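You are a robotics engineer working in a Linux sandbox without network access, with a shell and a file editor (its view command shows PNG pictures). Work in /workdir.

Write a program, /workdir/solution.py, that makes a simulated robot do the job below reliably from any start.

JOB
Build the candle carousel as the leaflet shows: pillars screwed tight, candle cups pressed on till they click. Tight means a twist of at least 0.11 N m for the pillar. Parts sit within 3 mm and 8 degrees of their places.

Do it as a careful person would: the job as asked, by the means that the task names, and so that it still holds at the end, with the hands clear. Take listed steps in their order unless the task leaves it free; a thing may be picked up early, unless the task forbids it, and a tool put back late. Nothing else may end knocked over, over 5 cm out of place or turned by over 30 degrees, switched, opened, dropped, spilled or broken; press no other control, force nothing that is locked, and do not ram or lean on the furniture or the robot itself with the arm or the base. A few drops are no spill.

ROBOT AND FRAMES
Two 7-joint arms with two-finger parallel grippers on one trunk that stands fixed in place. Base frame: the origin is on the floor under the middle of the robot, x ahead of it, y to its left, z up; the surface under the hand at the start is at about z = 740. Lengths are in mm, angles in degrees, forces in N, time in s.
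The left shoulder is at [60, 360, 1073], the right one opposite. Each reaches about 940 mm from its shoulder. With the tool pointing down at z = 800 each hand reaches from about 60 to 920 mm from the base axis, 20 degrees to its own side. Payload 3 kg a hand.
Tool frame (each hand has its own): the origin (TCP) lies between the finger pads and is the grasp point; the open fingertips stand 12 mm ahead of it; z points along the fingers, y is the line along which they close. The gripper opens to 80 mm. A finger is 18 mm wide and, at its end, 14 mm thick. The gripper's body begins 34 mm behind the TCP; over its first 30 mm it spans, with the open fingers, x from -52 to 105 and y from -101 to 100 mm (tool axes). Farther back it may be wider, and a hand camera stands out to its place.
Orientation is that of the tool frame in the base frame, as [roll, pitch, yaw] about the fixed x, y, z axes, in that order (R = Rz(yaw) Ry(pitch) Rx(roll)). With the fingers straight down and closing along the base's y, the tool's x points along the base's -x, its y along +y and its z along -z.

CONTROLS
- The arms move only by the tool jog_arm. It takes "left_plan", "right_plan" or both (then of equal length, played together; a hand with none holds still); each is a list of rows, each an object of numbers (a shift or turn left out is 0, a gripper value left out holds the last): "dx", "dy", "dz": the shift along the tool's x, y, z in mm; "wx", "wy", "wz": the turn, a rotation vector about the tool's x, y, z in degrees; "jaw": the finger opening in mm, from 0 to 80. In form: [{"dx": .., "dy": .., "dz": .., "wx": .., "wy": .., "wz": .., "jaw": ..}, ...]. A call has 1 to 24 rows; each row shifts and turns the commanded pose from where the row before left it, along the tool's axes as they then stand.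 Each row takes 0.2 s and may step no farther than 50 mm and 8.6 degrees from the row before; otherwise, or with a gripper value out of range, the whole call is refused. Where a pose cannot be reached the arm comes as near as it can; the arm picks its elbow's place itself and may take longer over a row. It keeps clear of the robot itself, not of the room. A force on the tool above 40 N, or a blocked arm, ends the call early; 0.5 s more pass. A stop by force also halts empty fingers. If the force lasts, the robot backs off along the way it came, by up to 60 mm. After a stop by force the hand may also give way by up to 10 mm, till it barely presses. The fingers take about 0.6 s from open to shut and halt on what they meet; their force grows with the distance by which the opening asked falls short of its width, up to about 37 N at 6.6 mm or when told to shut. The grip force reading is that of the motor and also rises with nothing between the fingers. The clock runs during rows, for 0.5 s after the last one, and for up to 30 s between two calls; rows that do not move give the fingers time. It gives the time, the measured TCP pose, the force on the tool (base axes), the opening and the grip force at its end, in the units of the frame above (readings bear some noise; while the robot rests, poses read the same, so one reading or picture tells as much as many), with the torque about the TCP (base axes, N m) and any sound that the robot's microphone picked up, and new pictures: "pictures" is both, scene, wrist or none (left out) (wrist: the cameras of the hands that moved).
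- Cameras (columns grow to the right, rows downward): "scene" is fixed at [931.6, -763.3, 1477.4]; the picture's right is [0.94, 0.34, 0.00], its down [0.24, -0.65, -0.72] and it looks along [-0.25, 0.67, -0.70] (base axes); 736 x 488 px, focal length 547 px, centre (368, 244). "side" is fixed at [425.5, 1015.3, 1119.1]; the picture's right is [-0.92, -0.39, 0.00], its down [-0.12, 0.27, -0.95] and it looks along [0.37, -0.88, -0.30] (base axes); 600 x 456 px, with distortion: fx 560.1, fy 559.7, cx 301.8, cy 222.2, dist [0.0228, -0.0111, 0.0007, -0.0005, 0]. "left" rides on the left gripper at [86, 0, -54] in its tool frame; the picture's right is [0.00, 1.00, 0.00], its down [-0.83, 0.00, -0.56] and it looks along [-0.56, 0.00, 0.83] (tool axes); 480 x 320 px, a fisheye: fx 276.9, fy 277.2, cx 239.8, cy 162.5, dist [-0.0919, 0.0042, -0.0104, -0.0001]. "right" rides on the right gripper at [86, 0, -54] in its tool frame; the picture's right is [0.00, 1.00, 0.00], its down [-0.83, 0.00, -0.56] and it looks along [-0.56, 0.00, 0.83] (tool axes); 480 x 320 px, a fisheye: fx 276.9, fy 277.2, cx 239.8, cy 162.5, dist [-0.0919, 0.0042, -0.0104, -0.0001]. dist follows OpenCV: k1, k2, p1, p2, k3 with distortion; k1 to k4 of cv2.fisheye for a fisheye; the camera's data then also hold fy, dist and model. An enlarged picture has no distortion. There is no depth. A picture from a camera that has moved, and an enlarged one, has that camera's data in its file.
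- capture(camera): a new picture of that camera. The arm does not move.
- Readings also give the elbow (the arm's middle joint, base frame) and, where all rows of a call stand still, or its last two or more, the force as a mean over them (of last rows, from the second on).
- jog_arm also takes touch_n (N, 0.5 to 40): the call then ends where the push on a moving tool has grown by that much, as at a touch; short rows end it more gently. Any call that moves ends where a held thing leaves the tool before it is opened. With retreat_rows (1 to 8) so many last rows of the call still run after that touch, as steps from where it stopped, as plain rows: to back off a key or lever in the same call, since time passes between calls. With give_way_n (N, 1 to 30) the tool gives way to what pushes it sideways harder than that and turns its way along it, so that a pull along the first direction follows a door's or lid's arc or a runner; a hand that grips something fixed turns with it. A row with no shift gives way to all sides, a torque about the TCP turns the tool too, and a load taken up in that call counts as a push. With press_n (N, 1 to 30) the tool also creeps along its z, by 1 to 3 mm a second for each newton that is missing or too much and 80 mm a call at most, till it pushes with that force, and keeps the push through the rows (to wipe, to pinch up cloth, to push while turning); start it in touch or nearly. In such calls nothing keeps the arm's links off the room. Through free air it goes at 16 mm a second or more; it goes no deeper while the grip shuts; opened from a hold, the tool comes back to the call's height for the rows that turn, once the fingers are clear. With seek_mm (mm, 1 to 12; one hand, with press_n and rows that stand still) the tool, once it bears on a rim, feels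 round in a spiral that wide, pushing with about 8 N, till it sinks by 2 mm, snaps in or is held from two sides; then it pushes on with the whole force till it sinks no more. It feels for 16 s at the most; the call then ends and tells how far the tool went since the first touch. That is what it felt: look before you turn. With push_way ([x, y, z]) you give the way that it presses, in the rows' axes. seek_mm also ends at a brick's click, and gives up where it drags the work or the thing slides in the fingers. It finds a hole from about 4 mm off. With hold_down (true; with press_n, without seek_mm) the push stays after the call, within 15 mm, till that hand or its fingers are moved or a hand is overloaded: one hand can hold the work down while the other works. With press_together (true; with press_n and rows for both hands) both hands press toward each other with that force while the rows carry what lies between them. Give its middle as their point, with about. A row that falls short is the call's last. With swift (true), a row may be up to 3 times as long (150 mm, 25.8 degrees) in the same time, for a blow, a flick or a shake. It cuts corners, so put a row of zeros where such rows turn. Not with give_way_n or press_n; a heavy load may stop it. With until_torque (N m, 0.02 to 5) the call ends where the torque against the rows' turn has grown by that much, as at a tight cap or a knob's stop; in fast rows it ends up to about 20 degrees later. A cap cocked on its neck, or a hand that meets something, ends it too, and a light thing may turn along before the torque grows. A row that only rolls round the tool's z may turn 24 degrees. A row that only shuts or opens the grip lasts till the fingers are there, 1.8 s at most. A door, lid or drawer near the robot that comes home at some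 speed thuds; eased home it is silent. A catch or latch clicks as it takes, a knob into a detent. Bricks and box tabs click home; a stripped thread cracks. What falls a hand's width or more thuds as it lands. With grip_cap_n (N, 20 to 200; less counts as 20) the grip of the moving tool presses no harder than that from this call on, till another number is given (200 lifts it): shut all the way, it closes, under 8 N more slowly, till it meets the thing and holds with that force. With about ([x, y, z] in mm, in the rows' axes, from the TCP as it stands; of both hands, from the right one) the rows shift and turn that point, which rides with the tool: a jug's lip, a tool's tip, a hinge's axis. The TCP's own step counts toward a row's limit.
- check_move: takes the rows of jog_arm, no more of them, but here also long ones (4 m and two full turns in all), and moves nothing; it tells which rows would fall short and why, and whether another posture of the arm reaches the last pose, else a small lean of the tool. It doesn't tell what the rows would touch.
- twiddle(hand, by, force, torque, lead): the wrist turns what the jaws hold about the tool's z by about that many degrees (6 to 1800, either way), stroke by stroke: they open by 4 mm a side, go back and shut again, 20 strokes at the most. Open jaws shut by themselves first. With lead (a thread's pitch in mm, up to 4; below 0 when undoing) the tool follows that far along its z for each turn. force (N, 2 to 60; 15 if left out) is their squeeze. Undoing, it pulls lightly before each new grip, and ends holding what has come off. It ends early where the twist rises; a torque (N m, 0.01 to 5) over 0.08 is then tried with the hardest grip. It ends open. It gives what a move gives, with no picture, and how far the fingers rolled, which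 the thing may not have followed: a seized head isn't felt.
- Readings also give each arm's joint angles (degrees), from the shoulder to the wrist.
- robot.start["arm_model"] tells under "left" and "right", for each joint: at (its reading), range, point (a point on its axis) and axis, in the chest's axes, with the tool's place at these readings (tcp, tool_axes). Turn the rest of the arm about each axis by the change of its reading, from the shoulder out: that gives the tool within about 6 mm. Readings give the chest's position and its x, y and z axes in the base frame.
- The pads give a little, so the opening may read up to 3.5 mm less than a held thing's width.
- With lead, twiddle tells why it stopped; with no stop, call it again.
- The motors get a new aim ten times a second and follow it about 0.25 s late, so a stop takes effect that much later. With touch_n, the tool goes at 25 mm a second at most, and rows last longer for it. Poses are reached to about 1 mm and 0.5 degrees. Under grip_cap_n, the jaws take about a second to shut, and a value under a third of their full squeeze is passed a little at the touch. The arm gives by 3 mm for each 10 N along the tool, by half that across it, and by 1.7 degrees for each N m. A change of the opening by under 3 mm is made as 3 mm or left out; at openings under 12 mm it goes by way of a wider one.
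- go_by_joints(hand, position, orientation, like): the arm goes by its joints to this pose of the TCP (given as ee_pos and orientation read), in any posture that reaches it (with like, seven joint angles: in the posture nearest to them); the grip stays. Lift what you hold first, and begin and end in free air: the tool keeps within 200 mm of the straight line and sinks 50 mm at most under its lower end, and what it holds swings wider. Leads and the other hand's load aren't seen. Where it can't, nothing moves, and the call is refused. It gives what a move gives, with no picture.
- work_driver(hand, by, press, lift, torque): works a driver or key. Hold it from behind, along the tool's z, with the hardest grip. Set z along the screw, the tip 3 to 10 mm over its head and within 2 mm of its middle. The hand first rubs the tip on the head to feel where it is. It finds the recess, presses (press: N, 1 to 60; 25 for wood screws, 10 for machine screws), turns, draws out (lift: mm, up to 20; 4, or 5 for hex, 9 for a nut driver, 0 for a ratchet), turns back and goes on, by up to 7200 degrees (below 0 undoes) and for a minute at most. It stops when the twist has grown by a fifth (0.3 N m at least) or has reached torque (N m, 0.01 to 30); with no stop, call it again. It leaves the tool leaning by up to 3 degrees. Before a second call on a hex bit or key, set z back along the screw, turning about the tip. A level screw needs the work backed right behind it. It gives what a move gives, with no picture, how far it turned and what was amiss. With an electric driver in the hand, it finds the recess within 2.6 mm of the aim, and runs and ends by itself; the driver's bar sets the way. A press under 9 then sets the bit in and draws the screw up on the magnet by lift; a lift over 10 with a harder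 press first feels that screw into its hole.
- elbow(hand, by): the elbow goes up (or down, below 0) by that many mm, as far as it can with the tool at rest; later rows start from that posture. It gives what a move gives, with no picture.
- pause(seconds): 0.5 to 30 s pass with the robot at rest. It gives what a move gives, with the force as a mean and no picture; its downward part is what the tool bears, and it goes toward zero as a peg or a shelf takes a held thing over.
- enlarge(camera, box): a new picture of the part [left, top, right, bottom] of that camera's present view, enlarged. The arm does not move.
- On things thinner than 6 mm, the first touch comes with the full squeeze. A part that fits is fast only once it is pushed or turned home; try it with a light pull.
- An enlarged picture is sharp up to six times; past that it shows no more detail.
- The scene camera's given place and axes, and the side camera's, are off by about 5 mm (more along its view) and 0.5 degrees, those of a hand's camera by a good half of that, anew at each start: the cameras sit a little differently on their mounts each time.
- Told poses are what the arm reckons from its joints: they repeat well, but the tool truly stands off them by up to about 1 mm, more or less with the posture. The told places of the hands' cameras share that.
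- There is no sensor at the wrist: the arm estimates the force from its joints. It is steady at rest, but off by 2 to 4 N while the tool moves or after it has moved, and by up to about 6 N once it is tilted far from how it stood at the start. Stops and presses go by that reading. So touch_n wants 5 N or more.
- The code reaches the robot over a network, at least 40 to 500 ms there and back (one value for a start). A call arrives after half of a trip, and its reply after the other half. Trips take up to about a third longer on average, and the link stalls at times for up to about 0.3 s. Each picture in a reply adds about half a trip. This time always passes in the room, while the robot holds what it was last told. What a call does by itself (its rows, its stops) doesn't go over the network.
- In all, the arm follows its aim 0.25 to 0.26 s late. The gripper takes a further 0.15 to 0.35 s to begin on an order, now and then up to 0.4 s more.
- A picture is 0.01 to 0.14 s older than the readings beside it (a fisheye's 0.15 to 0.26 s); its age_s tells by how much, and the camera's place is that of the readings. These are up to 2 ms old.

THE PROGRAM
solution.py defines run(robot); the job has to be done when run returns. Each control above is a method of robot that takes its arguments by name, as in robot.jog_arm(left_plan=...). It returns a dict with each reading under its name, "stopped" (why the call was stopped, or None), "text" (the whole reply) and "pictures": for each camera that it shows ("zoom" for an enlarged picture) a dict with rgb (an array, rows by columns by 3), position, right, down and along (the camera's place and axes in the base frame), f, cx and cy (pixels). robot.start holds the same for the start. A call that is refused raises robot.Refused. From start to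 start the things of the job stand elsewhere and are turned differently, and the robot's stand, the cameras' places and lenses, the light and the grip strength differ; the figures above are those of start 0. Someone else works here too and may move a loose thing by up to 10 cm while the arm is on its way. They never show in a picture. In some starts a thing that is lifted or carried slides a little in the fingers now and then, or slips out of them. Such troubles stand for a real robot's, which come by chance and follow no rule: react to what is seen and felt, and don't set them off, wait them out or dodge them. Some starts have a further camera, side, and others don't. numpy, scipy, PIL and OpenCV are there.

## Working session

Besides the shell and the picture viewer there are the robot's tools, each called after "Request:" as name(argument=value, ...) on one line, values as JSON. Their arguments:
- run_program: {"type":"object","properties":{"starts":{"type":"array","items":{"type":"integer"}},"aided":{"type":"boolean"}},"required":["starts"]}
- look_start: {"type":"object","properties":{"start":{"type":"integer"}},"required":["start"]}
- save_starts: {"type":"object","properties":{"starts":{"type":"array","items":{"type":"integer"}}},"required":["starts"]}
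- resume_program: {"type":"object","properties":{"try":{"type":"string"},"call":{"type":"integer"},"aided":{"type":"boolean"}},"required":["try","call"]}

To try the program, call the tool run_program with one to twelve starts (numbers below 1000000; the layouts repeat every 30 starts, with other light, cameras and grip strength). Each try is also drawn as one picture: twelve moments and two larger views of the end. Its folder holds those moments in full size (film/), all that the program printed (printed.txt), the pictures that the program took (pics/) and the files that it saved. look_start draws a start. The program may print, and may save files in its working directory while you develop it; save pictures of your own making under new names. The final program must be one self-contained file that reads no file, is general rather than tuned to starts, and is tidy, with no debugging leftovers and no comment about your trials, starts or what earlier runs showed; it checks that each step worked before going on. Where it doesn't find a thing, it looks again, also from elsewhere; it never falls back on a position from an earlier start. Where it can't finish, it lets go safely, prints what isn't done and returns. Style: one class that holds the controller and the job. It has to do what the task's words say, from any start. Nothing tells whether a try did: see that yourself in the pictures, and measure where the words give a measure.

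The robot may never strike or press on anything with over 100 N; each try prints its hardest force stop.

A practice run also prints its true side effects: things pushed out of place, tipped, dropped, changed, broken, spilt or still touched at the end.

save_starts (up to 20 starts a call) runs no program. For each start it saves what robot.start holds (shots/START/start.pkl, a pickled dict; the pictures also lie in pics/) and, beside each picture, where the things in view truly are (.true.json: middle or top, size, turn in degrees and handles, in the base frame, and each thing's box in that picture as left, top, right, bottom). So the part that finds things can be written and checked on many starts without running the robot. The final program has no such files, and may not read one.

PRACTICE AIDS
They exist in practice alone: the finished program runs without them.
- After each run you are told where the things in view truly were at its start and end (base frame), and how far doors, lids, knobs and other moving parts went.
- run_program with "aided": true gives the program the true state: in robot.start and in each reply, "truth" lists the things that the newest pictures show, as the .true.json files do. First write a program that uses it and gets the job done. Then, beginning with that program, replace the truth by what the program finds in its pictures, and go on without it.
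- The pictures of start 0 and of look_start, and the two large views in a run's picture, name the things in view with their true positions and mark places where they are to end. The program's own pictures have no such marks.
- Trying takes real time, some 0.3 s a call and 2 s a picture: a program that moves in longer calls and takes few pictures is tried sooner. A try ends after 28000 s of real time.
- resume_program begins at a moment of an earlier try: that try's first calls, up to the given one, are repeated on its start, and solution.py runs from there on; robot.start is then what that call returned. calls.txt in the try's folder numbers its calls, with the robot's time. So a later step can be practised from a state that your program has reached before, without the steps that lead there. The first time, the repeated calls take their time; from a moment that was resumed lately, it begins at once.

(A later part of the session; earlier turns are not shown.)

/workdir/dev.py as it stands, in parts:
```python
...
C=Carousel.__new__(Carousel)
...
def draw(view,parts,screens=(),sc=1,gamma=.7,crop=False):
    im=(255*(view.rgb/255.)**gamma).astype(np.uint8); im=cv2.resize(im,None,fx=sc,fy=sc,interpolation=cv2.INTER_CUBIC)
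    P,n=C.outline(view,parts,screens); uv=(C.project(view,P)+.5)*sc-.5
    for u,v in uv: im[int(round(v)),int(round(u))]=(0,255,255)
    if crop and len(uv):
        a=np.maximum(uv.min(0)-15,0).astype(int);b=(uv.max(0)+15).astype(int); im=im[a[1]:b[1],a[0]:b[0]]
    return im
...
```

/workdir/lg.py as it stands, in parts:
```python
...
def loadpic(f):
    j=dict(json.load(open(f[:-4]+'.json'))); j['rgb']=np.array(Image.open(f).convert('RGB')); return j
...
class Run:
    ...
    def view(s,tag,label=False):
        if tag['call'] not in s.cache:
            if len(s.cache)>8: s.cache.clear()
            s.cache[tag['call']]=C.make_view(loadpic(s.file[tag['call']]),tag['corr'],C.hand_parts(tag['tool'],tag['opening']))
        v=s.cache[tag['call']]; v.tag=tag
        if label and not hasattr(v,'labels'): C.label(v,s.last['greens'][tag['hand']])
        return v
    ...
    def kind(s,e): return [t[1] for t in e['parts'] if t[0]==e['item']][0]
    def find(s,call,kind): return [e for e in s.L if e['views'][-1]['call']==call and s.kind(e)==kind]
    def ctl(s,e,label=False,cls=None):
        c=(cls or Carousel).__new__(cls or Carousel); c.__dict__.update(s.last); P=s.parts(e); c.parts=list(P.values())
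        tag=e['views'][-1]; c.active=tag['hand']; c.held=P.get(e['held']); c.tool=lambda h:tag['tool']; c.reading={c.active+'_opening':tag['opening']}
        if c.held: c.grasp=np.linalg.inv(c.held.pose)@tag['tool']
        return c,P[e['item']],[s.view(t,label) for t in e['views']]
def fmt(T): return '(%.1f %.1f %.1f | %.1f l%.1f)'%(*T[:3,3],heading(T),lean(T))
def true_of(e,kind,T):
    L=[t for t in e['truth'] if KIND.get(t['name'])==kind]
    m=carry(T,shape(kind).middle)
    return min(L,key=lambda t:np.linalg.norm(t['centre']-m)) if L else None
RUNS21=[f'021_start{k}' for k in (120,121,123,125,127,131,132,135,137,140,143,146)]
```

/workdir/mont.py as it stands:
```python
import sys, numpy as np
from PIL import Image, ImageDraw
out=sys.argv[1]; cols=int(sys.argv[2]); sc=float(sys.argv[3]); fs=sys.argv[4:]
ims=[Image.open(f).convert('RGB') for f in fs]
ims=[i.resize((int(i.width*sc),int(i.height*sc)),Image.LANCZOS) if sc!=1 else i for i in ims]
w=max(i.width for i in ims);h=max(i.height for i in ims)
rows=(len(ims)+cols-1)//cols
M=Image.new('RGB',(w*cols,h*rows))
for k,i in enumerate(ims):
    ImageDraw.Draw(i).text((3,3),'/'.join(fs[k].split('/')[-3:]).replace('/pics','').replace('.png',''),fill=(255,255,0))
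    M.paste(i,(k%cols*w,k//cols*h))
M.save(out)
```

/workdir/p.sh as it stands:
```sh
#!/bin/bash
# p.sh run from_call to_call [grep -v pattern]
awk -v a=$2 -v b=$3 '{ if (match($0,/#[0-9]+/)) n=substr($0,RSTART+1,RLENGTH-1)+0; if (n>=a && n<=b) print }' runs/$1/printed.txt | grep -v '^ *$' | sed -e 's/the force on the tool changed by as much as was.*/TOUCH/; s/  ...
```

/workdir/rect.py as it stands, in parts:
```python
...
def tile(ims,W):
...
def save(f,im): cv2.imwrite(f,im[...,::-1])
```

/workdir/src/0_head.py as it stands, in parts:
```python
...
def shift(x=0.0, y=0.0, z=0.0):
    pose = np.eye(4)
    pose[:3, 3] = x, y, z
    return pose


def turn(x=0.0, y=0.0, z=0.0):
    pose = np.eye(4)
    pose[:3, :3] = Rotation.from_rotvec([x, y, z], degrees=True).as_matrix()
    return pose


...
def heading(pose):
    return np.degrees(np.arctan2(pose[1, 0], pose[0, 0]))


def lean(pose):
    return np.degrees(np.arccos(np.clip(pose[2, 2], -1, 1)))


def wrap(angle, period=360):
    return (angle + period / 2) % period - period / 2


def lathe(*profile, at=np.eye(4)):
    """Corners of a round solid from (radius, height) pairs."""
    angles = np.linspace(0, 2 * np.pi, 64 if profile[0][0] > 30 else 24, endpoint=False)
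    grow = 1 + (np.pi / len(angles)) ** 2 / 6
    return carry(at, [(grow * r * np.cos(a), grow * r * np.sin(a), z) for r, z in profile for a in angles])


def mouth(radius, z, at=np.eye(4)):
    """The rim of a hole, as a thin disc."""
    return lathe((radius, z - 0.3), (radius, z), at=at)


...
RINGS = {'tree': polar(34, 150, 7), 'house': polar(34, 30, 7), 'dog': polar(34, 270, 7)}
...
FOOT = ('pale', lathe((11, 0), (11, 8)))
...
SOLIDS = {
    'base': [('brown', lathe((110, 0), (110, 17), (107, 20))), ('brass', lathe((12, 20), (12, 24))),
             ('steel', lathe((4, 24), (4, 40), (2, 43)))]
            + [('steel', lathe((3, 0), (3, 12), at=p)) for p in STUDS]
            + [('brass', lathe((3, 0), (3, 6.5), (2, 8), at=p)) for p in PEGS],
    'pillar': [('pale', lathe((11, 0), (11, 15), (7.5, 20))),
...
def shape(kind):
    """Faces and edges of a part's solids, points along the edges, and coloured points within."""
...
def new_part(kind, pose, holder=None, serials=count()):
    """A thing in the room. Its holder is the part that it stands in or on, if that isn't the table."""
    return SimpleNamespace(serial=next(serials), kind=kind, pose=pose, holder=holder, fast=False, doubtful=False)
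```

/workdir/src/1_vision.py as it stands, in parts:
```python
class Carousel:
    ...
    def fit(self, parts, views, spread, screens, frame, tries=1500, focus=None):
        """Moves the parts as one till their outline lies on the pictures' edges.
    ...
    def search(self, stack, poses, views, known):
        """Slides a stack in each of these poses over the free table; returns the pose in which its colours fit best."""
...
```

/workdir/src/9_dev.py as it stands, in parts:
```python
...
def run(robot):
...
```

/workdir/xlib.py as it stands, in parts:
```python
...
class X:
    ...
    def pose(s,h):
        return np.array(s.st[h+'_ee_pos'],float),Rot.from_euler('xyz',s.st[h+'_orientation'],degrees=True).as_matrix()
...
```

```bash
cd /workdir; grep -l seek runs/*/printed.txt; grep -h seek runs/*/printed.txt | cut -c1-330 | tail -14; cd runs/021_start121; python3 ../../mont.py ../../pics/m1.png 3 1 ov_0307_platter.jpg ov_0317_platter.jpg ov_0327_platter.jpg ov_0307_dog.jpg $(ls pics/*zoom*.png | sed -n 17,18p)
```

```text
runs/015_start60/printed.txt
runs/015_start61/printed.txt
runs/015_start63/printed.txt
runs/016_start60/printed.txt
   #52 right {'press_n': 8, 'seek_mm': 4} [732.0, -15.9, 883.1] F [-2.0, 1.4, 10.2] Mz 0.05 w 18.2  ['the right tool went since the first touch: [0.0, 0.7, -0.4]']
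   #200 left {'press_n': 8, 'seek_mm': 4} [660.7, -22.7, 939.4] F [-0.3, -2.1, 10.1] Mz 0.07 w 7.6  ['the left tool went since the first touch: [1.0, 2.7, -1.5]']
   #207 left {'press_n': 8, 'seek_mm': 4} [658.9, -28.2, 936.5] F [1.3, -4.6, 7.1] Mz -0.16 w 7.6  ['the left tool went since the first touch: [-2.5, 0.6, -2.0]']
   #214 left {'press_n': 8, 'seek_mm': 4} [657.9, -34.3, 932.7] F [2.2, -4.7, 7.2] Mz -0.13 w 7.6  ['the left tool went since the first touch: [-3.5, -1.7, -3.2]']
   #220 left {'press_n': 8, 'seek_mm': 4} [672.0, -65.4, 940.2] F [2.2, 0.7, 5.3] Mz -0.05 w 7.8  ['the left tool went since the first touch: [-0.1, -0.3, -0.7]']
   #228 left {'press_n': 8, 'seek_mm': 4} [673.7, -66.7, 939.4] F [0.2, 0.6, 4.5] Mz -0.07 w 7.8  ['the left tool went since the first touch: [0.4, -0.5, -0.7]']
   #219 left {'press_n': 8, 'seek_mm': 4} [647.7, 48.3, 937.7] F [0.7, -1.3, 6.9] Mz -0.05 w 7.6  ['the left tool went since the first touch: [-0.1, 0.1, -2.2]']
   #226 left {'press_n': 8, 'seek_mm': 4} [649.9, 46.7, 935.8] F [1.6, -1.5, 6.5] Mz 0.11 w 7.7  ['the left tool went since the first touch: [0.4, 0.0, -1.6]']
   #233 left {'press_n': 8, 'seek_mm': 4} [647.2, 42.6, 933.1] F [3.3, -2.7, 10.5] Mz -0.13 w 7.7  ['the left tool went since the first touch: [-2.8, -1.7, -2.3]']
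   #96 right {'press_n': 8, 'seek_mm': 4} [591.5, 5.9, 891.5] F [-3.6, 1.1, 10.4] Mz -0.03 w 18.2  ['the right tool went since the first touch: [1.0, 0.2, -1.1]']
   #104 right {'press_n': 8, 'seek_mm': 4} [591.6, 5.5, 891.2] F [-0.5, 2.0, 9.3] Mz -0.02 w 18.2  ['the right tool went since the first touch: [0.4, 0.1, -0.1]']
```

View /workdir/pics/m1.png

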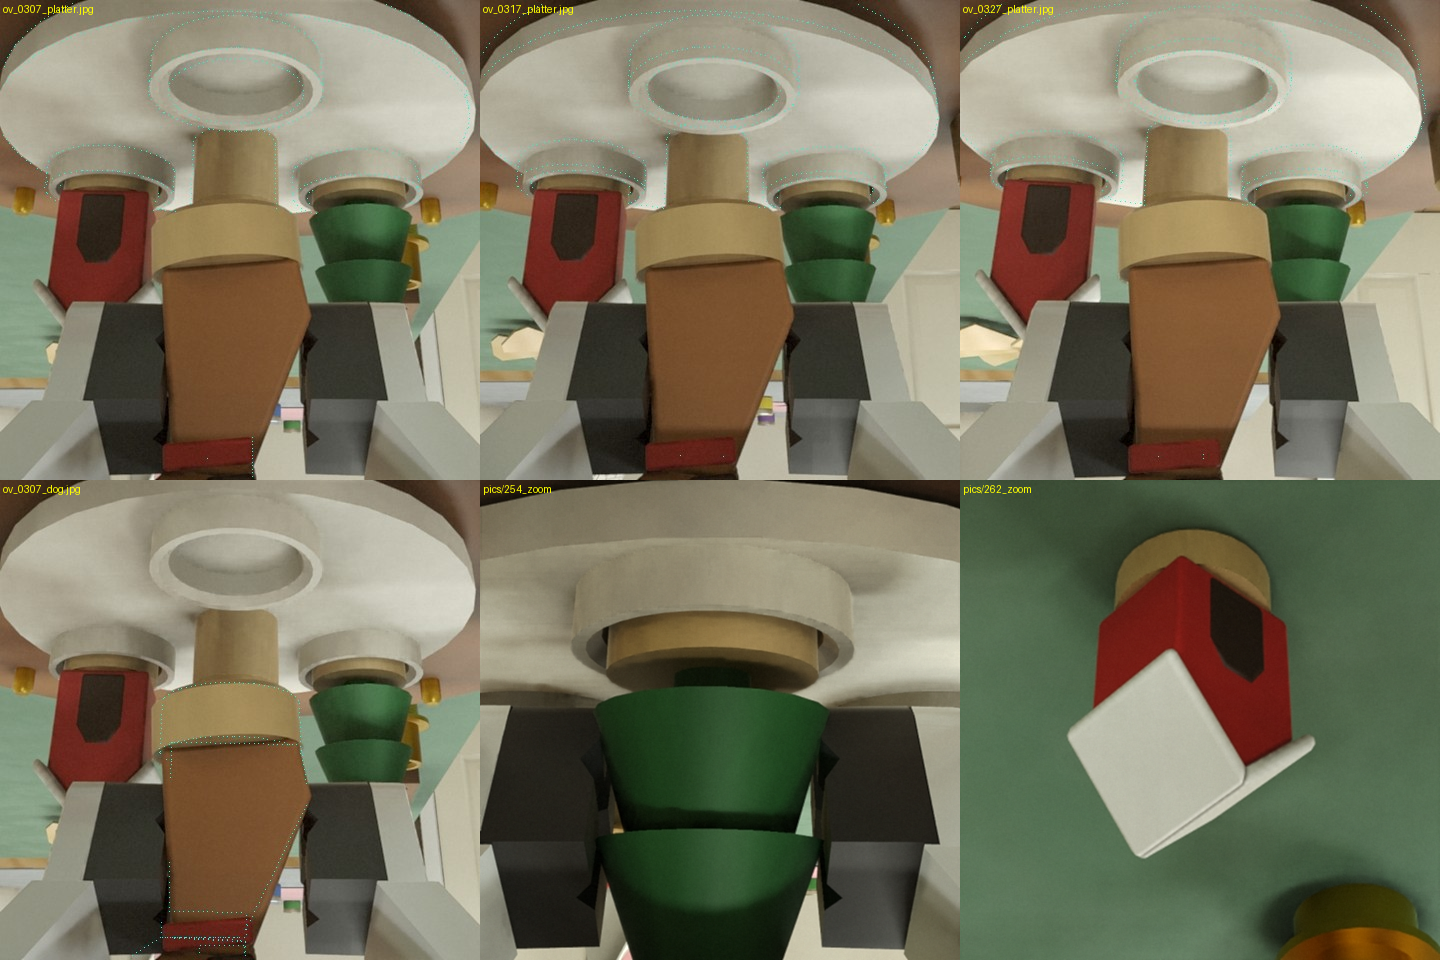

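```bash
cd /workdir; python3 - <<'EOF'
from lg import *
import subprocess
R=Run('021_start121'); fs=[R.file[c] for c in (312,322,332,342,362)]
import re
L=[int(re.match(r'#(\d+)',l)[1]) for l in open('runs/021_start121/printed.txt') if 'tint' in l and int(re.match(r'#(\d+)',l)[1])>395]; print(L)
fs.append(R.file[L[-1]])
subprocess.run(['python3','mont.py','pics/m1.png','3','1']+fs)
EOF
W=170 ./p.sh 021_start121 395 435 'held W\|glide\|right {' | grep -E 'PICK|PROUD|tint|platter Z|dog held Z F|release' | cut -c1-140
```

```text
[416, 421, 426, 431]
#405 t959 PICK dog right score 13.5 az -96 tilt -30 (706.1 -378.1 740.0 | -5.8 l0.0)
#416 t993 fit platter Z q0.26 (673.4 -110.4 764.0 | -7.9 l0.0) d [-1.2 -1.1 0. ] err 0.4 -0.4 -0.0 yaw -0.9
#416 t993 fit dog held Z F q0.36 (668.4 -142.1 798.9 | -12.6 l0.3) d [-0.3 -1.4 -0.1] err 1.3 4.4 -53.6 yaw -6.6
#416 t993 tint -0.83
#416 t993 fit platter Z F q0.22 (673.4 -110.9 762.3 | -7.9 l0.0) d [ 0. -0.5 -1.7] err 0.4 -0.9 -1.7 yaw -0.9
#420 t1001 PROUD dog 6 [0.8 0. 1. ]
#421 t1001 tint -0.79
#426 t1008 fit platter Z q0.26 (672.8 -112.6 764.0 | -8.9 l0.0) d [ 0.7 -0.5 0. ] err -0.2 -1.6 -0.0 yaw -0.9
#426 t1008 fit dog held Z F q0.48 (666.7 -147.2 800.0 | -7.7 l0.2) d [-0.4 -2. 1.3] err -1.4 -1.5 2.5 yaw -6.7
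#426 t1008 tint -0.82
#426 t1008 fit platter Z F q0.28 (673.4 -110.3 762.6 | -8.9 l0.0) d [ 0.6 2.4 -1.4] err 0.4 0.7 -1.4 yaw -0.9
#430 t1015 PROUD dog 6 [-0.2 0.3 -0.5]
#431 t1015 tint -0.25
#435 t1020 PICK cup right score 18.0 az -60 tilt -10 (627.1 44.5 740.0 | -0.2 l0.0)
```

View /workdir/pics/m1.png

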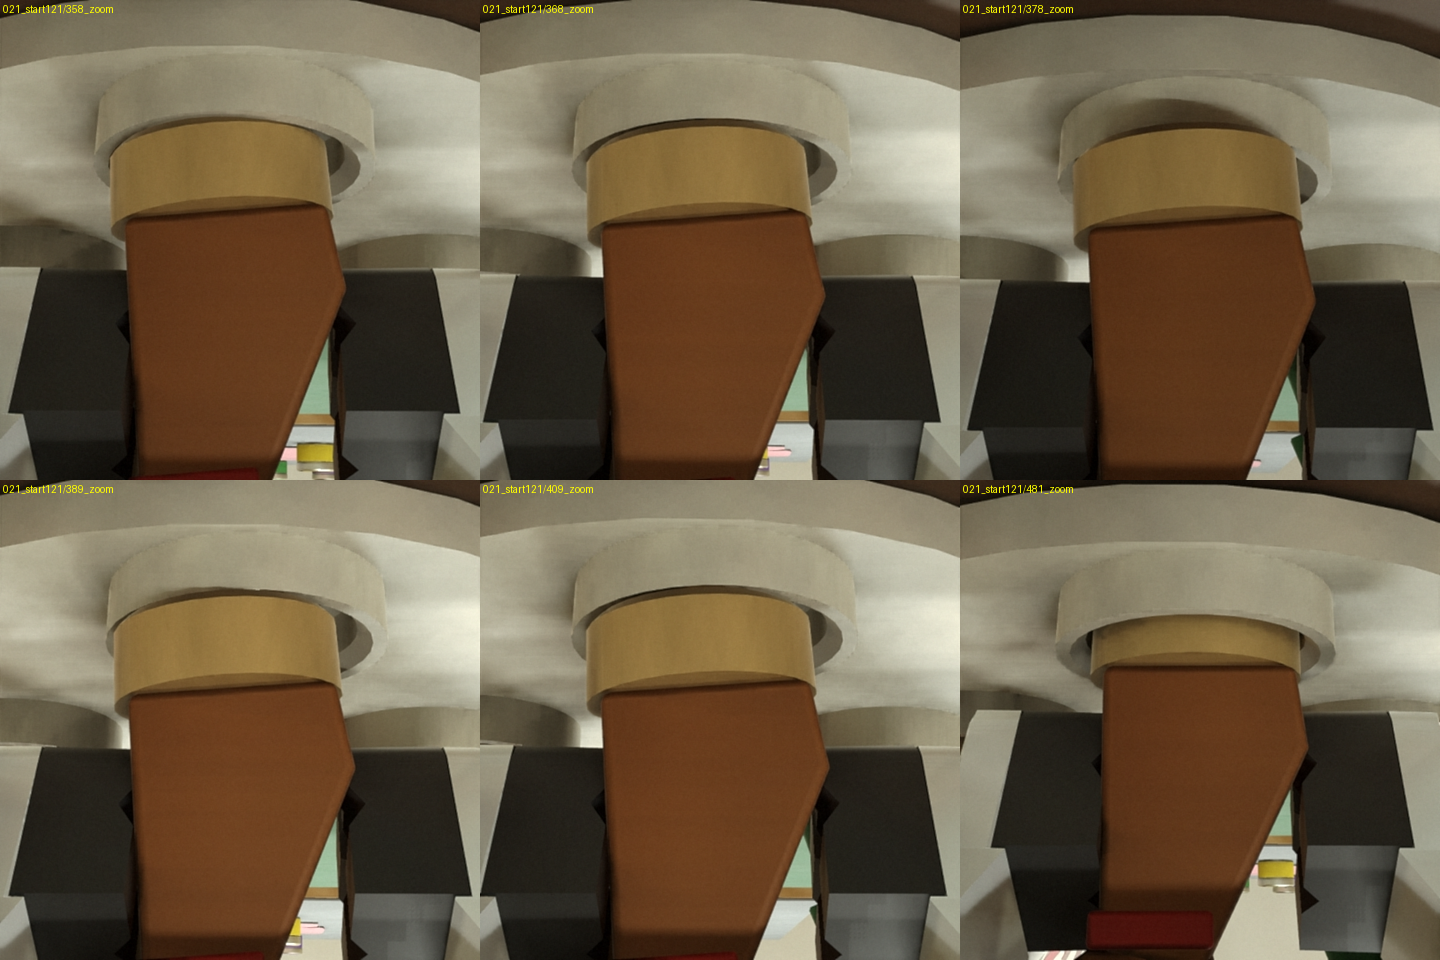

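```bash
cd /workdir; cat > t14.py <<'EOF'
from lg import *
R=Run('021_start121'); e=R.find(307,'platter')[-1]; c,pl,V=R.ctl(e); v=V[0]
print(v.rgb.shape,v.focal)
gx,gy=v.slopes; m=np.sqrt((gx**2+gy**2).sum(2)); a=np.uint8(np.clip(m/0.05,0,1)*255); a=np.dstack([a]*3)
pl.pose=e['after']
b=draw(v,[pl,c.held],[],1)
save('pics/m1.png',np.hstack([cv2.resize(x[:330,130:510],None,fx=2.2,fy=2.2) for x in(a,b)]))
EOF
python3 t14.py
```

```text
(480, 480, 3) 681.1
```

View /workdir/pics/m1.png

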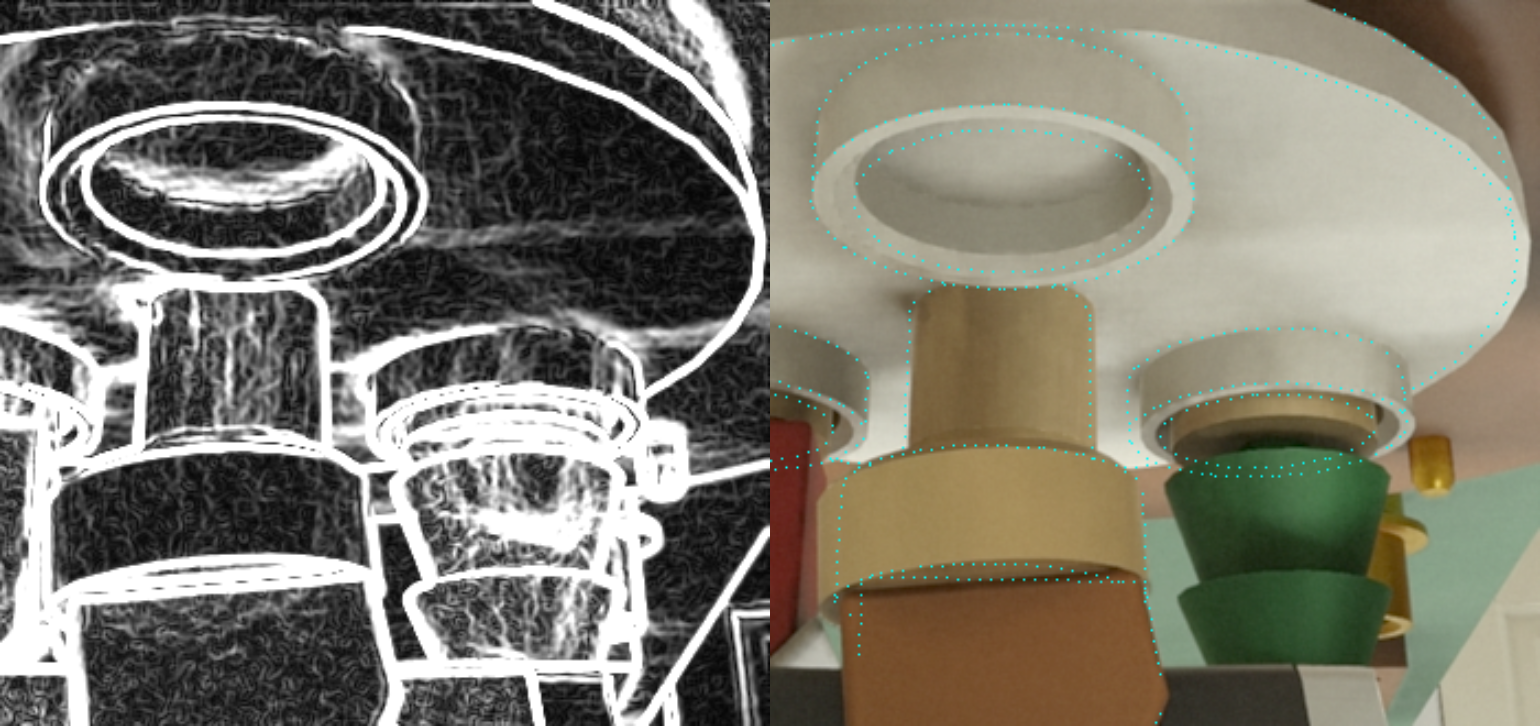

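```bash
cd /workdir; W=150 ./p.sh 021_start121 295 330 'glide\|right {' | grep -E 'HELD|opening|fit dog  *W' | cut -c1-140; cat > t14.py <<'EOF'
from lg import *
R=Run('021_start121'); e=R.find(307,'platter')[-1]; c,pl,V=R.ctl(e); v=V[0]
print(v.tag['corr'].round(2), v.tag['opening'])
H=v.screens; v.screens=[]
a=draw(v,H[:4]+[c.held],[],2)
e=R.find(305,'dog')[-1]; c,pl,V=R.ctl(e); v=V[0]; H=v.screens; v.screens=[]
print([t for t in e['truth'] if 'dog f' in t['name']], fmt(c.held.pose))
b=draw(v,H[:4]+[c.held],[],3,crop=True)
save('pics/m1.png',tile([a,b],2000))
EOF
python3 t14.py
```

```text
#298 t752 fit dog W q0.48 (669.9 -554.4 740.0 | -59.9 l0.0) d [-0.2 -0.4 0. ] err -0.1 0.9 0.5 yaw -0.9
#302 t760 HELD dog (671.8 -552.7 769.8 | -61.5 l0.0) d [1.9 1.1 0. ] err 1.7 2.5 -0.7 yaw -2.5
#302 t760 opening 18.9 31.3 joints [-51.8, 43.1, 33.5, 117.0, 19.6, 9.5, -78.5]
#305 t769 HELD dog (668.6 -139.3 849.9 | -10.6 l0.5) d [1. 2.3 0. ] err 0.4 5.5 -1.6 yaw -3.6
#307 t775 HELD dog (669.8 -139.5 798.3 | -10.8 l0.4) d [1.5 1.7 0. ] 
#315 t786 HELD dog (669.4 -140.1 797.6 | -9.4 l0.6) d [-1.2 -1. -0. ] err 0.3 5.8 -0.9 yaw -5.4
#317 t790 HELD dog (668.5 -143.1 799.1 | -8.6 l0.2) d [1. 1.1 0. ] 
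#325 t800 HELD dog (669.0 -141.8 797.3 | -9.1 l0.3) d [-0.2 -0.7 0. ] err 1.1 7.9 -1.2 yaw -8.1
#327 t804 HELD dog (668.7 -143.1 799.2 | -6.2 l0.2) d [0.2 0.5 0. ] 
[[ 1.   -0.   -0.    0.91]
 [ 0.    1.    0.    2.34]
 [-0.   -0.    1.   -0.49]
 [ 0.    0.    0.    1.  ]] 18.9
[{'name': 'dog figure', 'centre': [670.0, -145.0, 875.0], 'size': [26.0, 22.0, 47.0], 'yaw': -7.0, 'tilt': 5, 'foot_top_z': [850.0, 899.0]}] (668.3 -141.2 850.7 | -10.6 l0.4)
```

View /workdir/pics/m1.png

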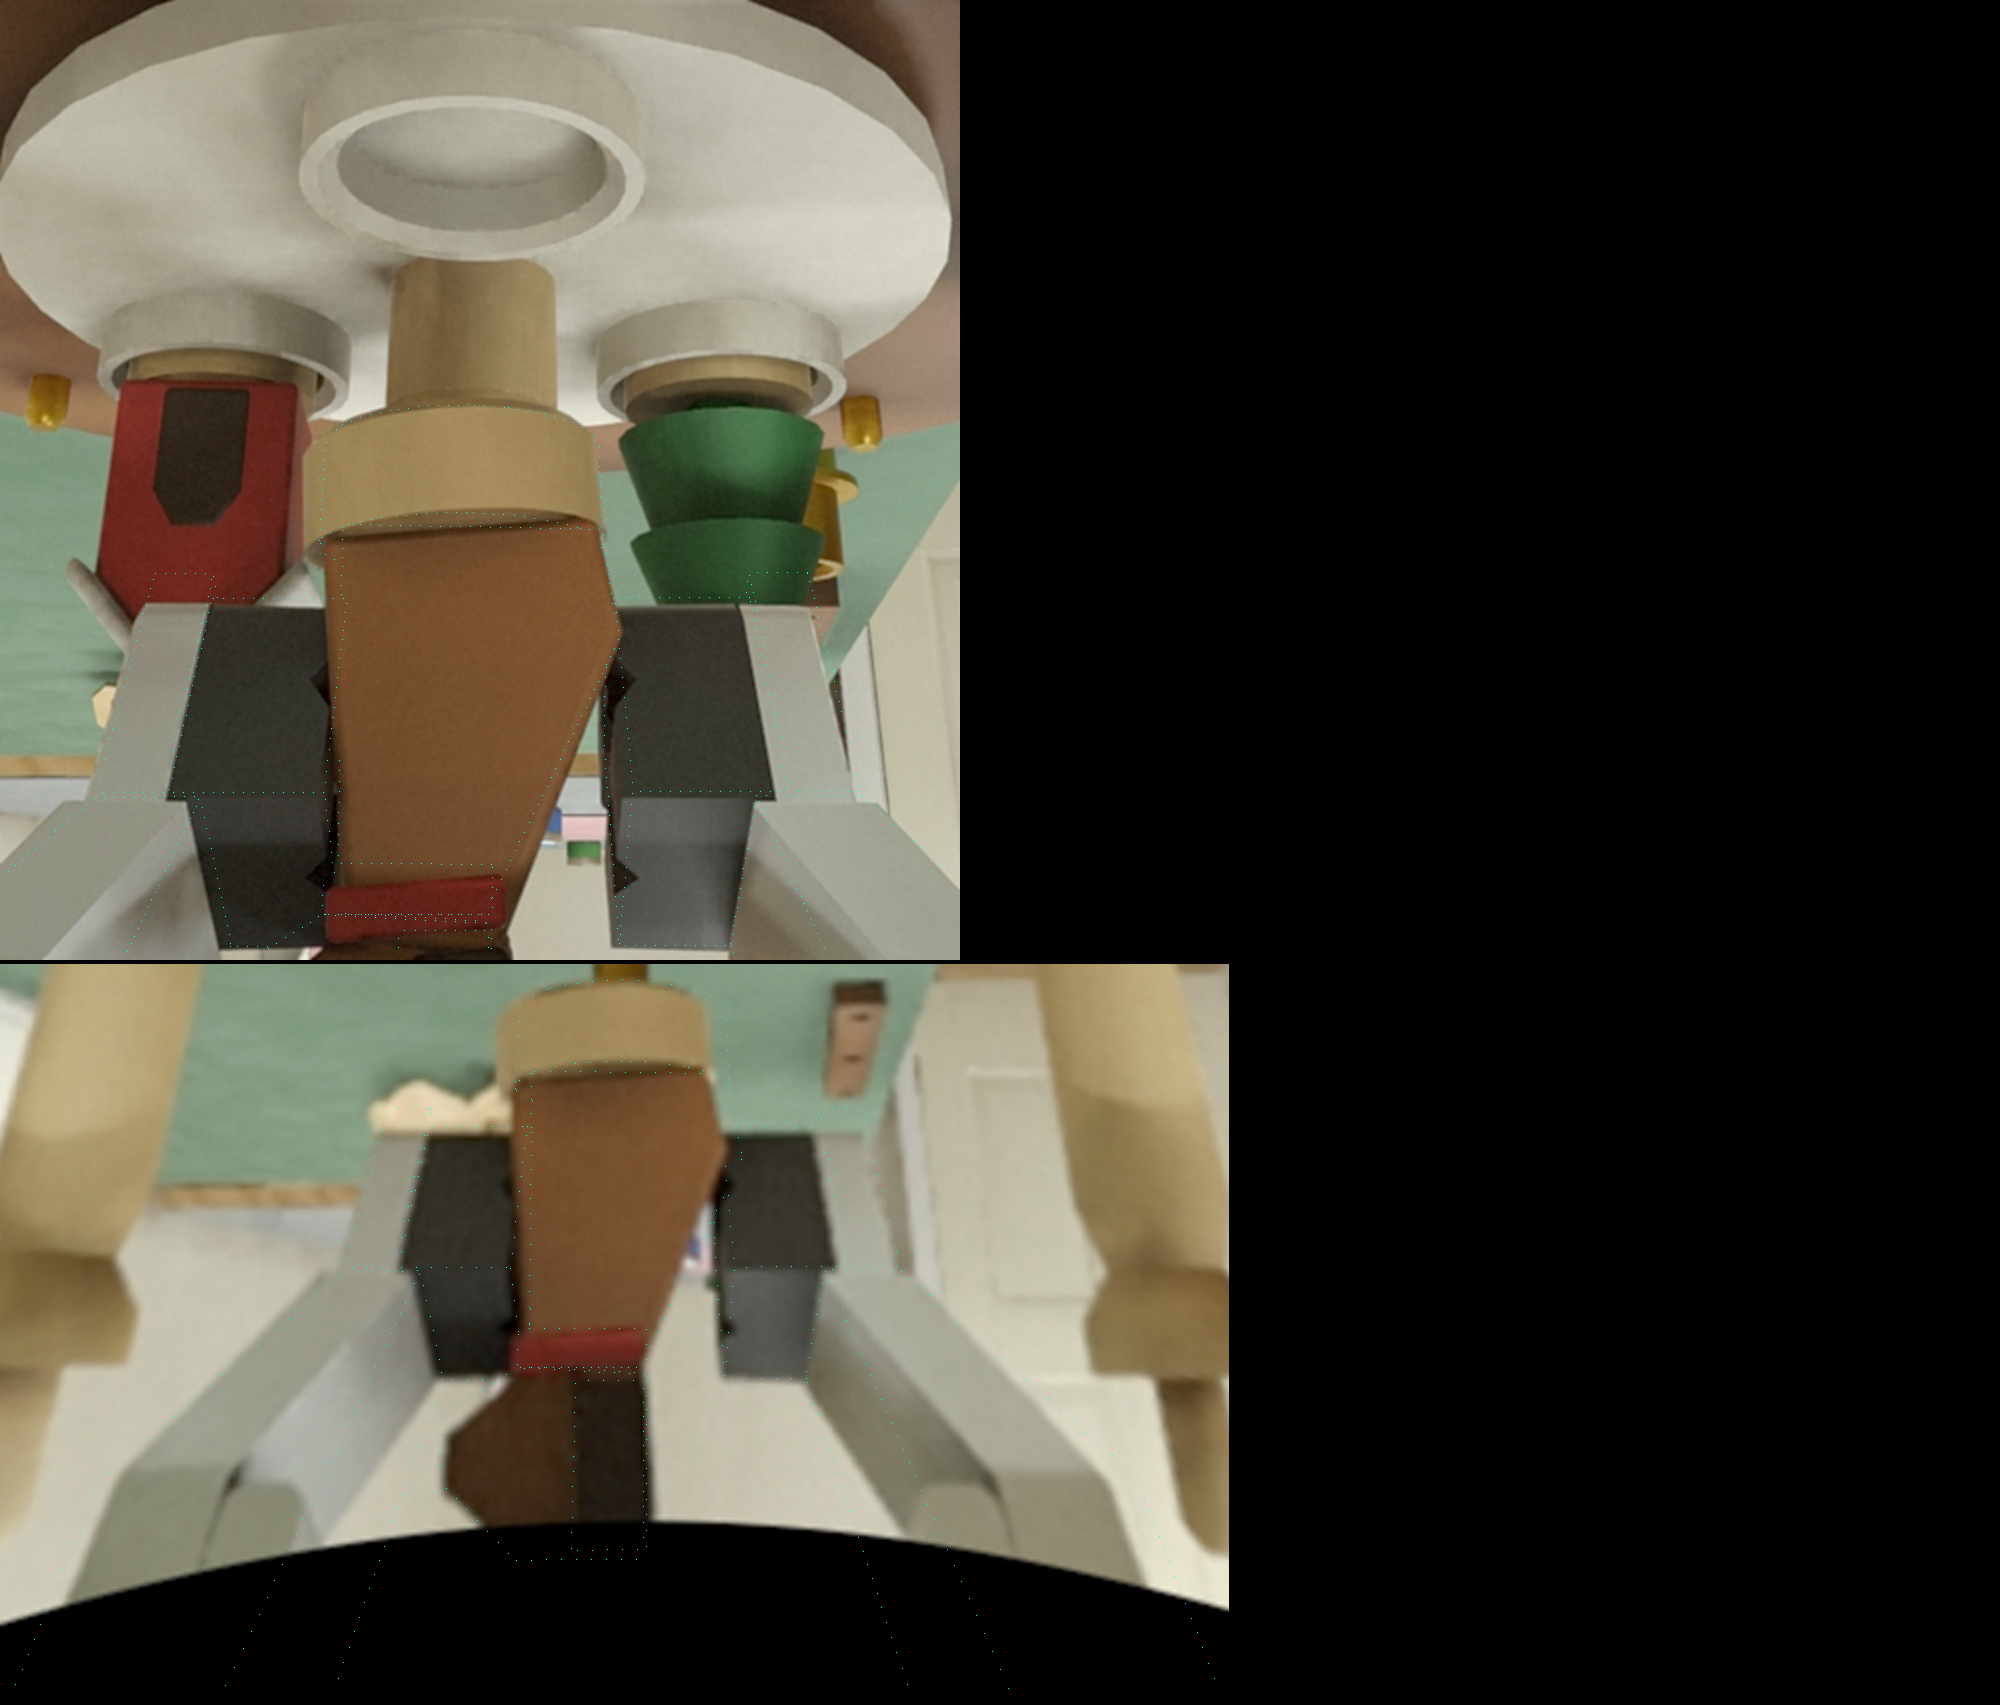

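```bash
cd /workdir; cat > t15.py <<'EOF'
from lg import *
# ring shape from hover close views
def build(p): return [('white',lathe((15,6-p.h),(15,6))),('white',mouth(p.rc,6))]
SOLIDS['ring']=build(SimpleNamespace(h=6,rc=13.2))
items=[]
for name in RUNS21:
    R=Run(name); seen=0
    for e in R.L:
        if R.kind(e)=='platter' and e['focus'] and e['spread'][2]==2 and seen<2:
            c,pl,V=R.ctl(e); t=true_of(e,'platter',pl.pose)
            if not t or abs(t['centre'][2]-849)>1: continue
            seen+=1
            ring=new_part('ring',e['frame'].copy()); q=C.fit([ring],V,(4,4,3,0,0,0),[c.held],ring.pose.copy(),3000)
            tp=shift(*t['centre'][:2],764)@turn(z=heading(pl.pose)+wrap(t['yaw']-heading(pl.pose),120))@RINGS[c.held.kind]
            F=turn(z=heading(V[0].tag['tool']))
            print(name[-3:],e['views'][0]['call'],c.held.kind,'q %.2f'%q,np.round((ring.pose-tp)[:3,3]@F[:3,:3],1))
            items.append(dict(parts=[ring],views=V,spread=(2,2,2,0,0,0),screens=[c.held]))
import dev
def ref():
    for h in (5,6,7):
      for rc in (12.8,13,13.2,13.4,13.6):
        SOLIDS['ring']=build(SimpleNamespace(h=h,rc=rc)); shape.cache_clear(); Q=[]
        for it in items:
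            r=new_part('ring',it['parts'][0].pose); Q.append(C.fit([r],it['views'],(1,1,1,0,0,0),it['screens'],r.pose.copy(),0))
        print(h,rc,'%.3f'%np.mean(Q))
ref()
SOLIDS['ring']=build(SimpleNamespace(h=6,rc=13.2)); shape.cache_clear()
save('pics/m1.png',tile([draw(it['views'][0],it['parts'],it['screens'],2,crop=True) for it in items[:16]],1700))
EOF
python3 t15.py
```

```text
120 173 tree q 0.41 [ 0.2 -1.8 -2.2]
120 183 tree q 0.51 [-0.  -1.2 -2.1]
121 200 tree q 0.44 [-2.5  0.4 -1.8]
121 210 tree q 0.49 [-3.  0. -2.]
125 176 tree q 0.48 [-0.6 -0.2 -2.3]
125 185 tree q 0.45 [-0.2 -0.1 -2.4]
131 212 tree q 0.46 [-0.5 -0.3 -0.5]
131 269 house q 0.44 [-0.3  0.5 -0.2]
137 165 tree q 0.42 [-1.4  1.  -1.9]
137 174 tree q 0.47 [-1.8  2.3 -2.1]
143 146 tree q 0.46 [-0.2  0.4 -1.4]
143 156 tree q 0.40 [-0.5  0.  -1.6]
5 12.8 0.311
5 13 0.354
5 13.2 0.431
5 13.4 0.459
5 13.6 0.396
6 12.8 0.340
6 13 0.380
6 13.2 0.454
6 13.4 0.483
6 13.6 0.416
7 12.8 0.325
7 13 0.372
7 13.2 0.442
7 13.4 0.471
7 13.6 0.408
```

View /workdir/pics/m1.png

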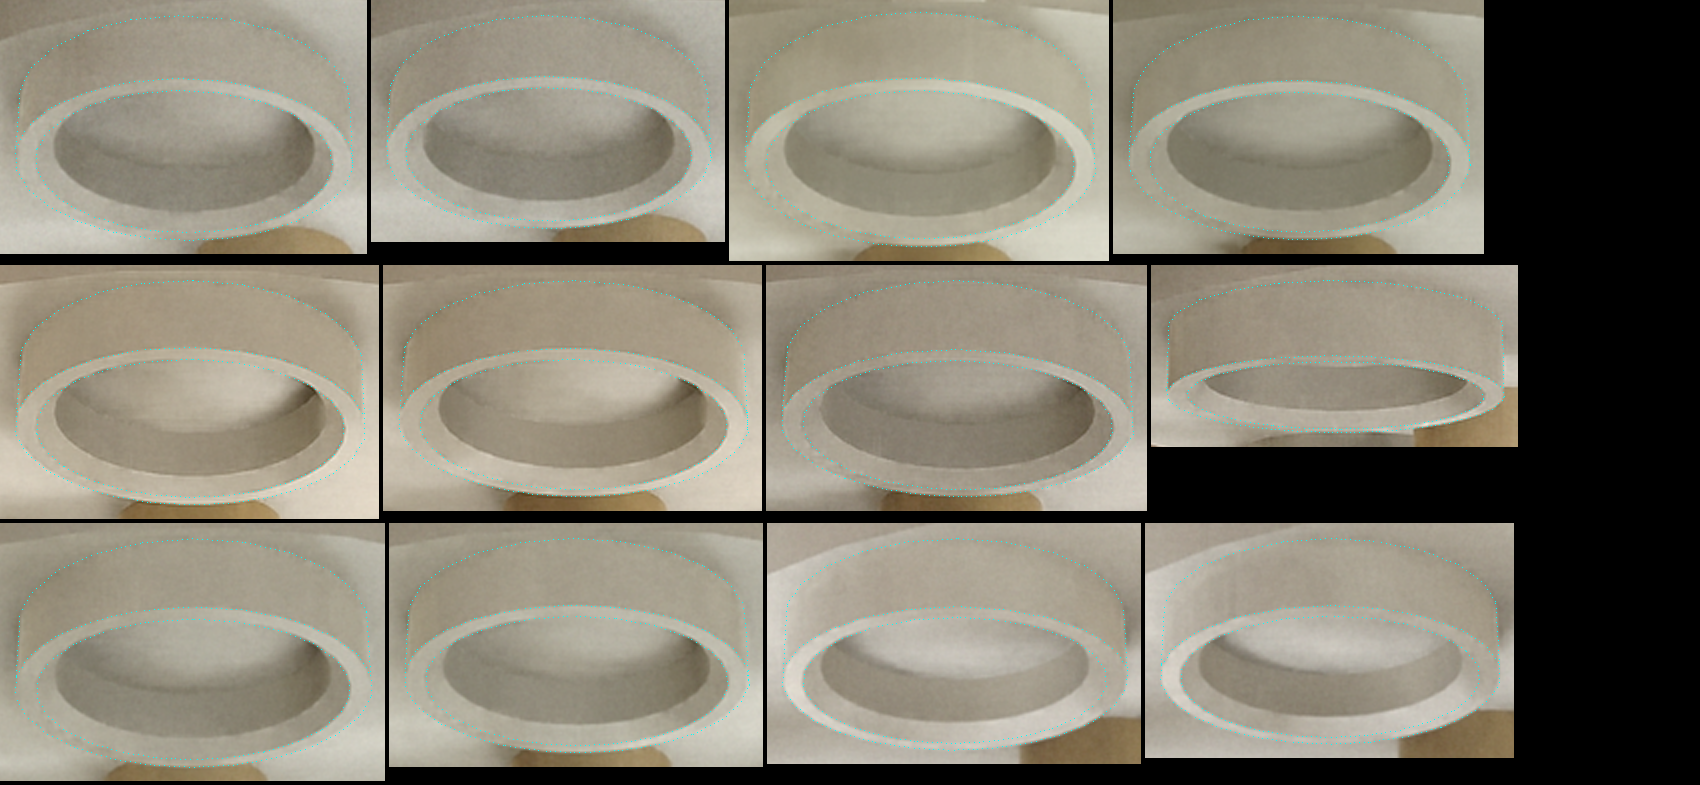

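```bash
cd /workdir; cat > t16.py <<'EOF'
from lg import *
SOLIDS['ring']=[('white',lathe((15,0),(15,6))),('white',mouth(13.4,6))]
SOLIDS['foot']=[FOOT]
ims=[]
def both(c,v,ringpose,footpose,wide):
    F=turn(z=heading(v.tag['tool']))
    held=new_part(c.held.kind,footpose); fr=lambda p:shift(*p[:3,3])@shift(z=4)@F
    f=lambda p:p[:,2]<8.5
    q2=C.fit([held],[v],(5,3,4,5,5,0) if wide else (2,2,2,3,3,0),[],fr(footpose),4000,f)
    q2=C.fit([held],[v],(1.5,1,1.5,3,3,0),[],fr(held.pose),1000,f)
    ring=new_part('ring',ringpose); q=C.fit([ring],[v],(4,4,3,0,0,0) if wide else (2,2,2,0,0,0),[held],fr(ringpose),3000)
    q=C.fit([ring],[v],(1.5,1,1.5,0,0,0),[held],fr(ring.pose),500)
    return ring,held,q,q2
for name in sys.argv[1:] or RUNS21:
    R=Run(name); txt=open(f'runs/{name}/printed.txt').read()
    for e in R.L:
        if R.kind(e)=='platter' and e['focus'] and e['spread'][2]==2:
            c,pl,V=R.ctl(e); t=true_of(e,'platter',pl.pose)
            if not t or abs(t['centre'][2]-849)>1: continue
            v=V[0]; n=v.tag['call']; F=turn(z=heading(v.tag['tool']))[:3,:3]
            ring,held,q,q2=both(c,v,e['frame'].copy(),c.held.pose.copy(),True)
            s='%s %d %-5s q %.2f %.2f foot-old %s lean %.1f'%(name[-3:],n,c.held.kind,q,q2,np.round((held.pose-c.held.pose)[:3,3]@F,1),lean(held.pose))
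            n2=min(k for k in R.file if k>n); import re
            m=re.search(r'#%d t\d+ +tint (\S+)'%n2,txt)
            if m:
                p2=loadpic(R.file[n2]); d=shift(*(np.array(p2['position'])-loadpic(R.file[n])['position']))
                v2=R.view(dict(v.tag,call=n2,tool=d@v.tag['tool']))
                pred=(d@held.pose-ring.pose)[:3,3]@F
                s+=' | %s pred %s'%('SEAT ' if float(m[1])>-.55 else 'stuck',np.round(pred,1))
                if float(m[1])<-.55:
                    r2,h2,q,q2=both(c,v2,ring.pose.copy(),d@held.pose,False)
                    s+=' seen %s q %.2f %.2f'%(np.round((h2.pose-r2.pose)[:3,3]@F,1),q,q2)
                    ims.append(draw(v2,[r2,h2],[],1)[:300])
            print(s)
save('pics/m1.png',tile(ims[:16],1950))
EOF
python3 t16.py
```

```text
120 173 tree  q 0.44 0.49 foot-old [ 0.4 -0.2  0.2] lean 0.5 | stuck pred [2.5 1.2 2.4] seen [5.5 0.6 5.2] q 0.18 0.46
120 183 tree  q 0.54 0.54 foot-old [-0.5 -0.  -0.1] lean 0.2 | SEAT  pred [ 1.2  2.7 -1.5]
121 200 tree  q 0.48 0.53 foot-old [ 1.2 -0.1  0.5] lean 3.6 | stuck pred [ 2.6 -2.2  1.6] seen [1.2 0.3 3.7] q 0.24 0.34
121 210 tree  q 0.53 0.58 foot-old [ 0.9 -0.1  0.3] lean 4.4 | SEAT  pred [1.1 1.4 0.2]
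121 267 house q 0.52 0.68 foot-old [0.6 0.  0.2] lean 0.4 | SEAT  pred [ 1.7 -0.7  0.8]
121 307 dog   q 0.53 0.59 foot-old [5.7 1.  1.5] lean 6.8 | stuck pred [4.9 6.4 3.6] seen [5.6 1.9 6.1] q 0.25 0.55
121 317 dog   q 0.53 0.59 foot-old [7.1 1.  1.7] lean 6.5 | stuck pred [7.9 4.3 4. ] seen [9.6 3.4 1.2] q 0.28 0.55
121 327 dog   q 0.55 0.58 foot-old [7.6 1.  1.9] lean 6.6 | stuck pred [11.7  0.   4.7] seen [11.8  2.7  2. ] q 0.28 0.48
121 337 dog   q 0.53 0.42 foot-old [1.1 0.5 0.7] lean 4.8 | stuck pred [ 1.  -2.4  2.9] seen [0.6 1.2 6.1] q 0.27 0.36
121 347 dog   q 0.59 0.43 foot-old [2.4 0.7 1. ] lean 5.4 | stuck pred [ 2.2 -3.8  3.9] seen [ 0.7 -0.6  6.1] q 0.23 0.36
121 357 dog   q 0.55 0.45 foot-old [0.2 2.6 0.4] lean 5.1 | stuck pred [-2.4  5.2  1.9] seen [-3.   3.   4.5] q 0.25 0.41
121 367 dog   q 0.54 0.44 foot-old [-0.2  2.5  0.2] lean 4.9 | stuck pred [2.5 3.5 2.1] seen [3.3 4.  0.3] q 0.20 0.42
121 416 dog   q 0.53 0.59 foot-old [1.5 0.1 0.6] lean 4.3 | stuck pred [3.7 7.4 2.2] seen [2.4 6.3 4.2] q 0.23 0.28
121 426 dog   q 0.55 0.66 foot-old [ 1.2  0.1 -0.4] lean 4.1 | SEAT  pred [ 0.  -1.6 -0.4]
125 176 tree  q 0.55 0.56 foot-old [ 0.1 -0.1  0.1] lean 1.2 | stuck pred [ 2.7 -3.6  2.3] seen [ 0.8 -1.   5. ] q 0.26 0.40
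125 185 tree  q 0.49 0.57 foot-old [ 1.  -0.2  0.3] lean 1.0 | stuck pred [ 3.  -2.5  2.6] seen [ 3.9 -0.5  5.9] q 0.26 0.43
125 194 tree  q 0.48 0.52 foot-old [ 1.1 -0.2 -0.1] lean 2.4
125 202 tree  q 0.49 0.49 foot-old [ 0.7 -0.1  0.8] lean 1.7 | stuck pred [ 2.9 -3.7  0.8] seen [ 3.1 -3.9  3.4] q 0.25 0.22
125 212 tree  q 0.52 0.59 foot-old [ 0.5 -0.1 -0.1] lean 1.5 | stuck pred [5.1 4.  4. ] seen [4.9 0.4 5.3] q 0.28 0.32
125 221 tree  q 0.49 0.60 foot-old [ 0.3 -0.1 -0.3] lean 1.8 | SEAT  pred [ 1.2 -5.   0.8]
125 277 house q 0.54 0.67 foot-old [-0.   0.   0.2] lean 1.0 | stuck pred [1.5 5.7 2.1] seen [-3.6  0.9  5.3] q 0.22 0.23
125 287 house q 0.53 0.66 foot-old [0.4 0.  0.2] lean 0.7 | SEAT  pred [ 0.2 -1.8 -0.1]
125 342 dog   q 0.44 0.61 foot-old [ 0.4  0.1 -0.5] lean 3.2
125 350 dog   q 0.55 0.57 foot-old [ 0.3  0.  -0.3] lean 2.5 | SEAT  pred [ 0.8 -2.2 -0.7]
131 212 tree  q 0.51 0.59 foot-old [ 0.2 -0.  -0.6] lean 1.2 | SEAT  pred [ 0.6 -1.2 -0.2]
131 269 house q 0.46 0.62 foot-old [-0.6  0.   0.1] lean 0.5 | SEAT  pred [-0.2  1.6 -1.3]
137 165 tree  q 0.44 0.54 foot-old [0.7 0.  0.8] lean 1.4
137 174 tree  q 0.49 0.54 foot-old [1.  0.  0.9] lean 1.1 | SEAT  pred [2.6 2.6 0.5]
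137 231 house q 0.39 0.68 foot-old [-0.1  0.   0.7] lean 4.2 | SEAT  pred [-3.  21.2 -0.7]
143 146 tree  q 0.50 0.60 foot-old [-0.1  0.1 -0.5] lean 2.5 | stuck pred [-0.3  0.7 -0.3] seen [ 1.9 -0.2  1.6] q 0.26 0.46
143 156 tree  q 0.42 0.62 foot-old [-0.5  0.1 -0.6] lean 2.5 | SEAT  pred [-1.1  2.3  0.1]
143 232 house q 0.51 0.65 foot-old [0.4 0.  0.3] lean 1.2 | SEAT  pred [1.5 1.3 0.1]
```

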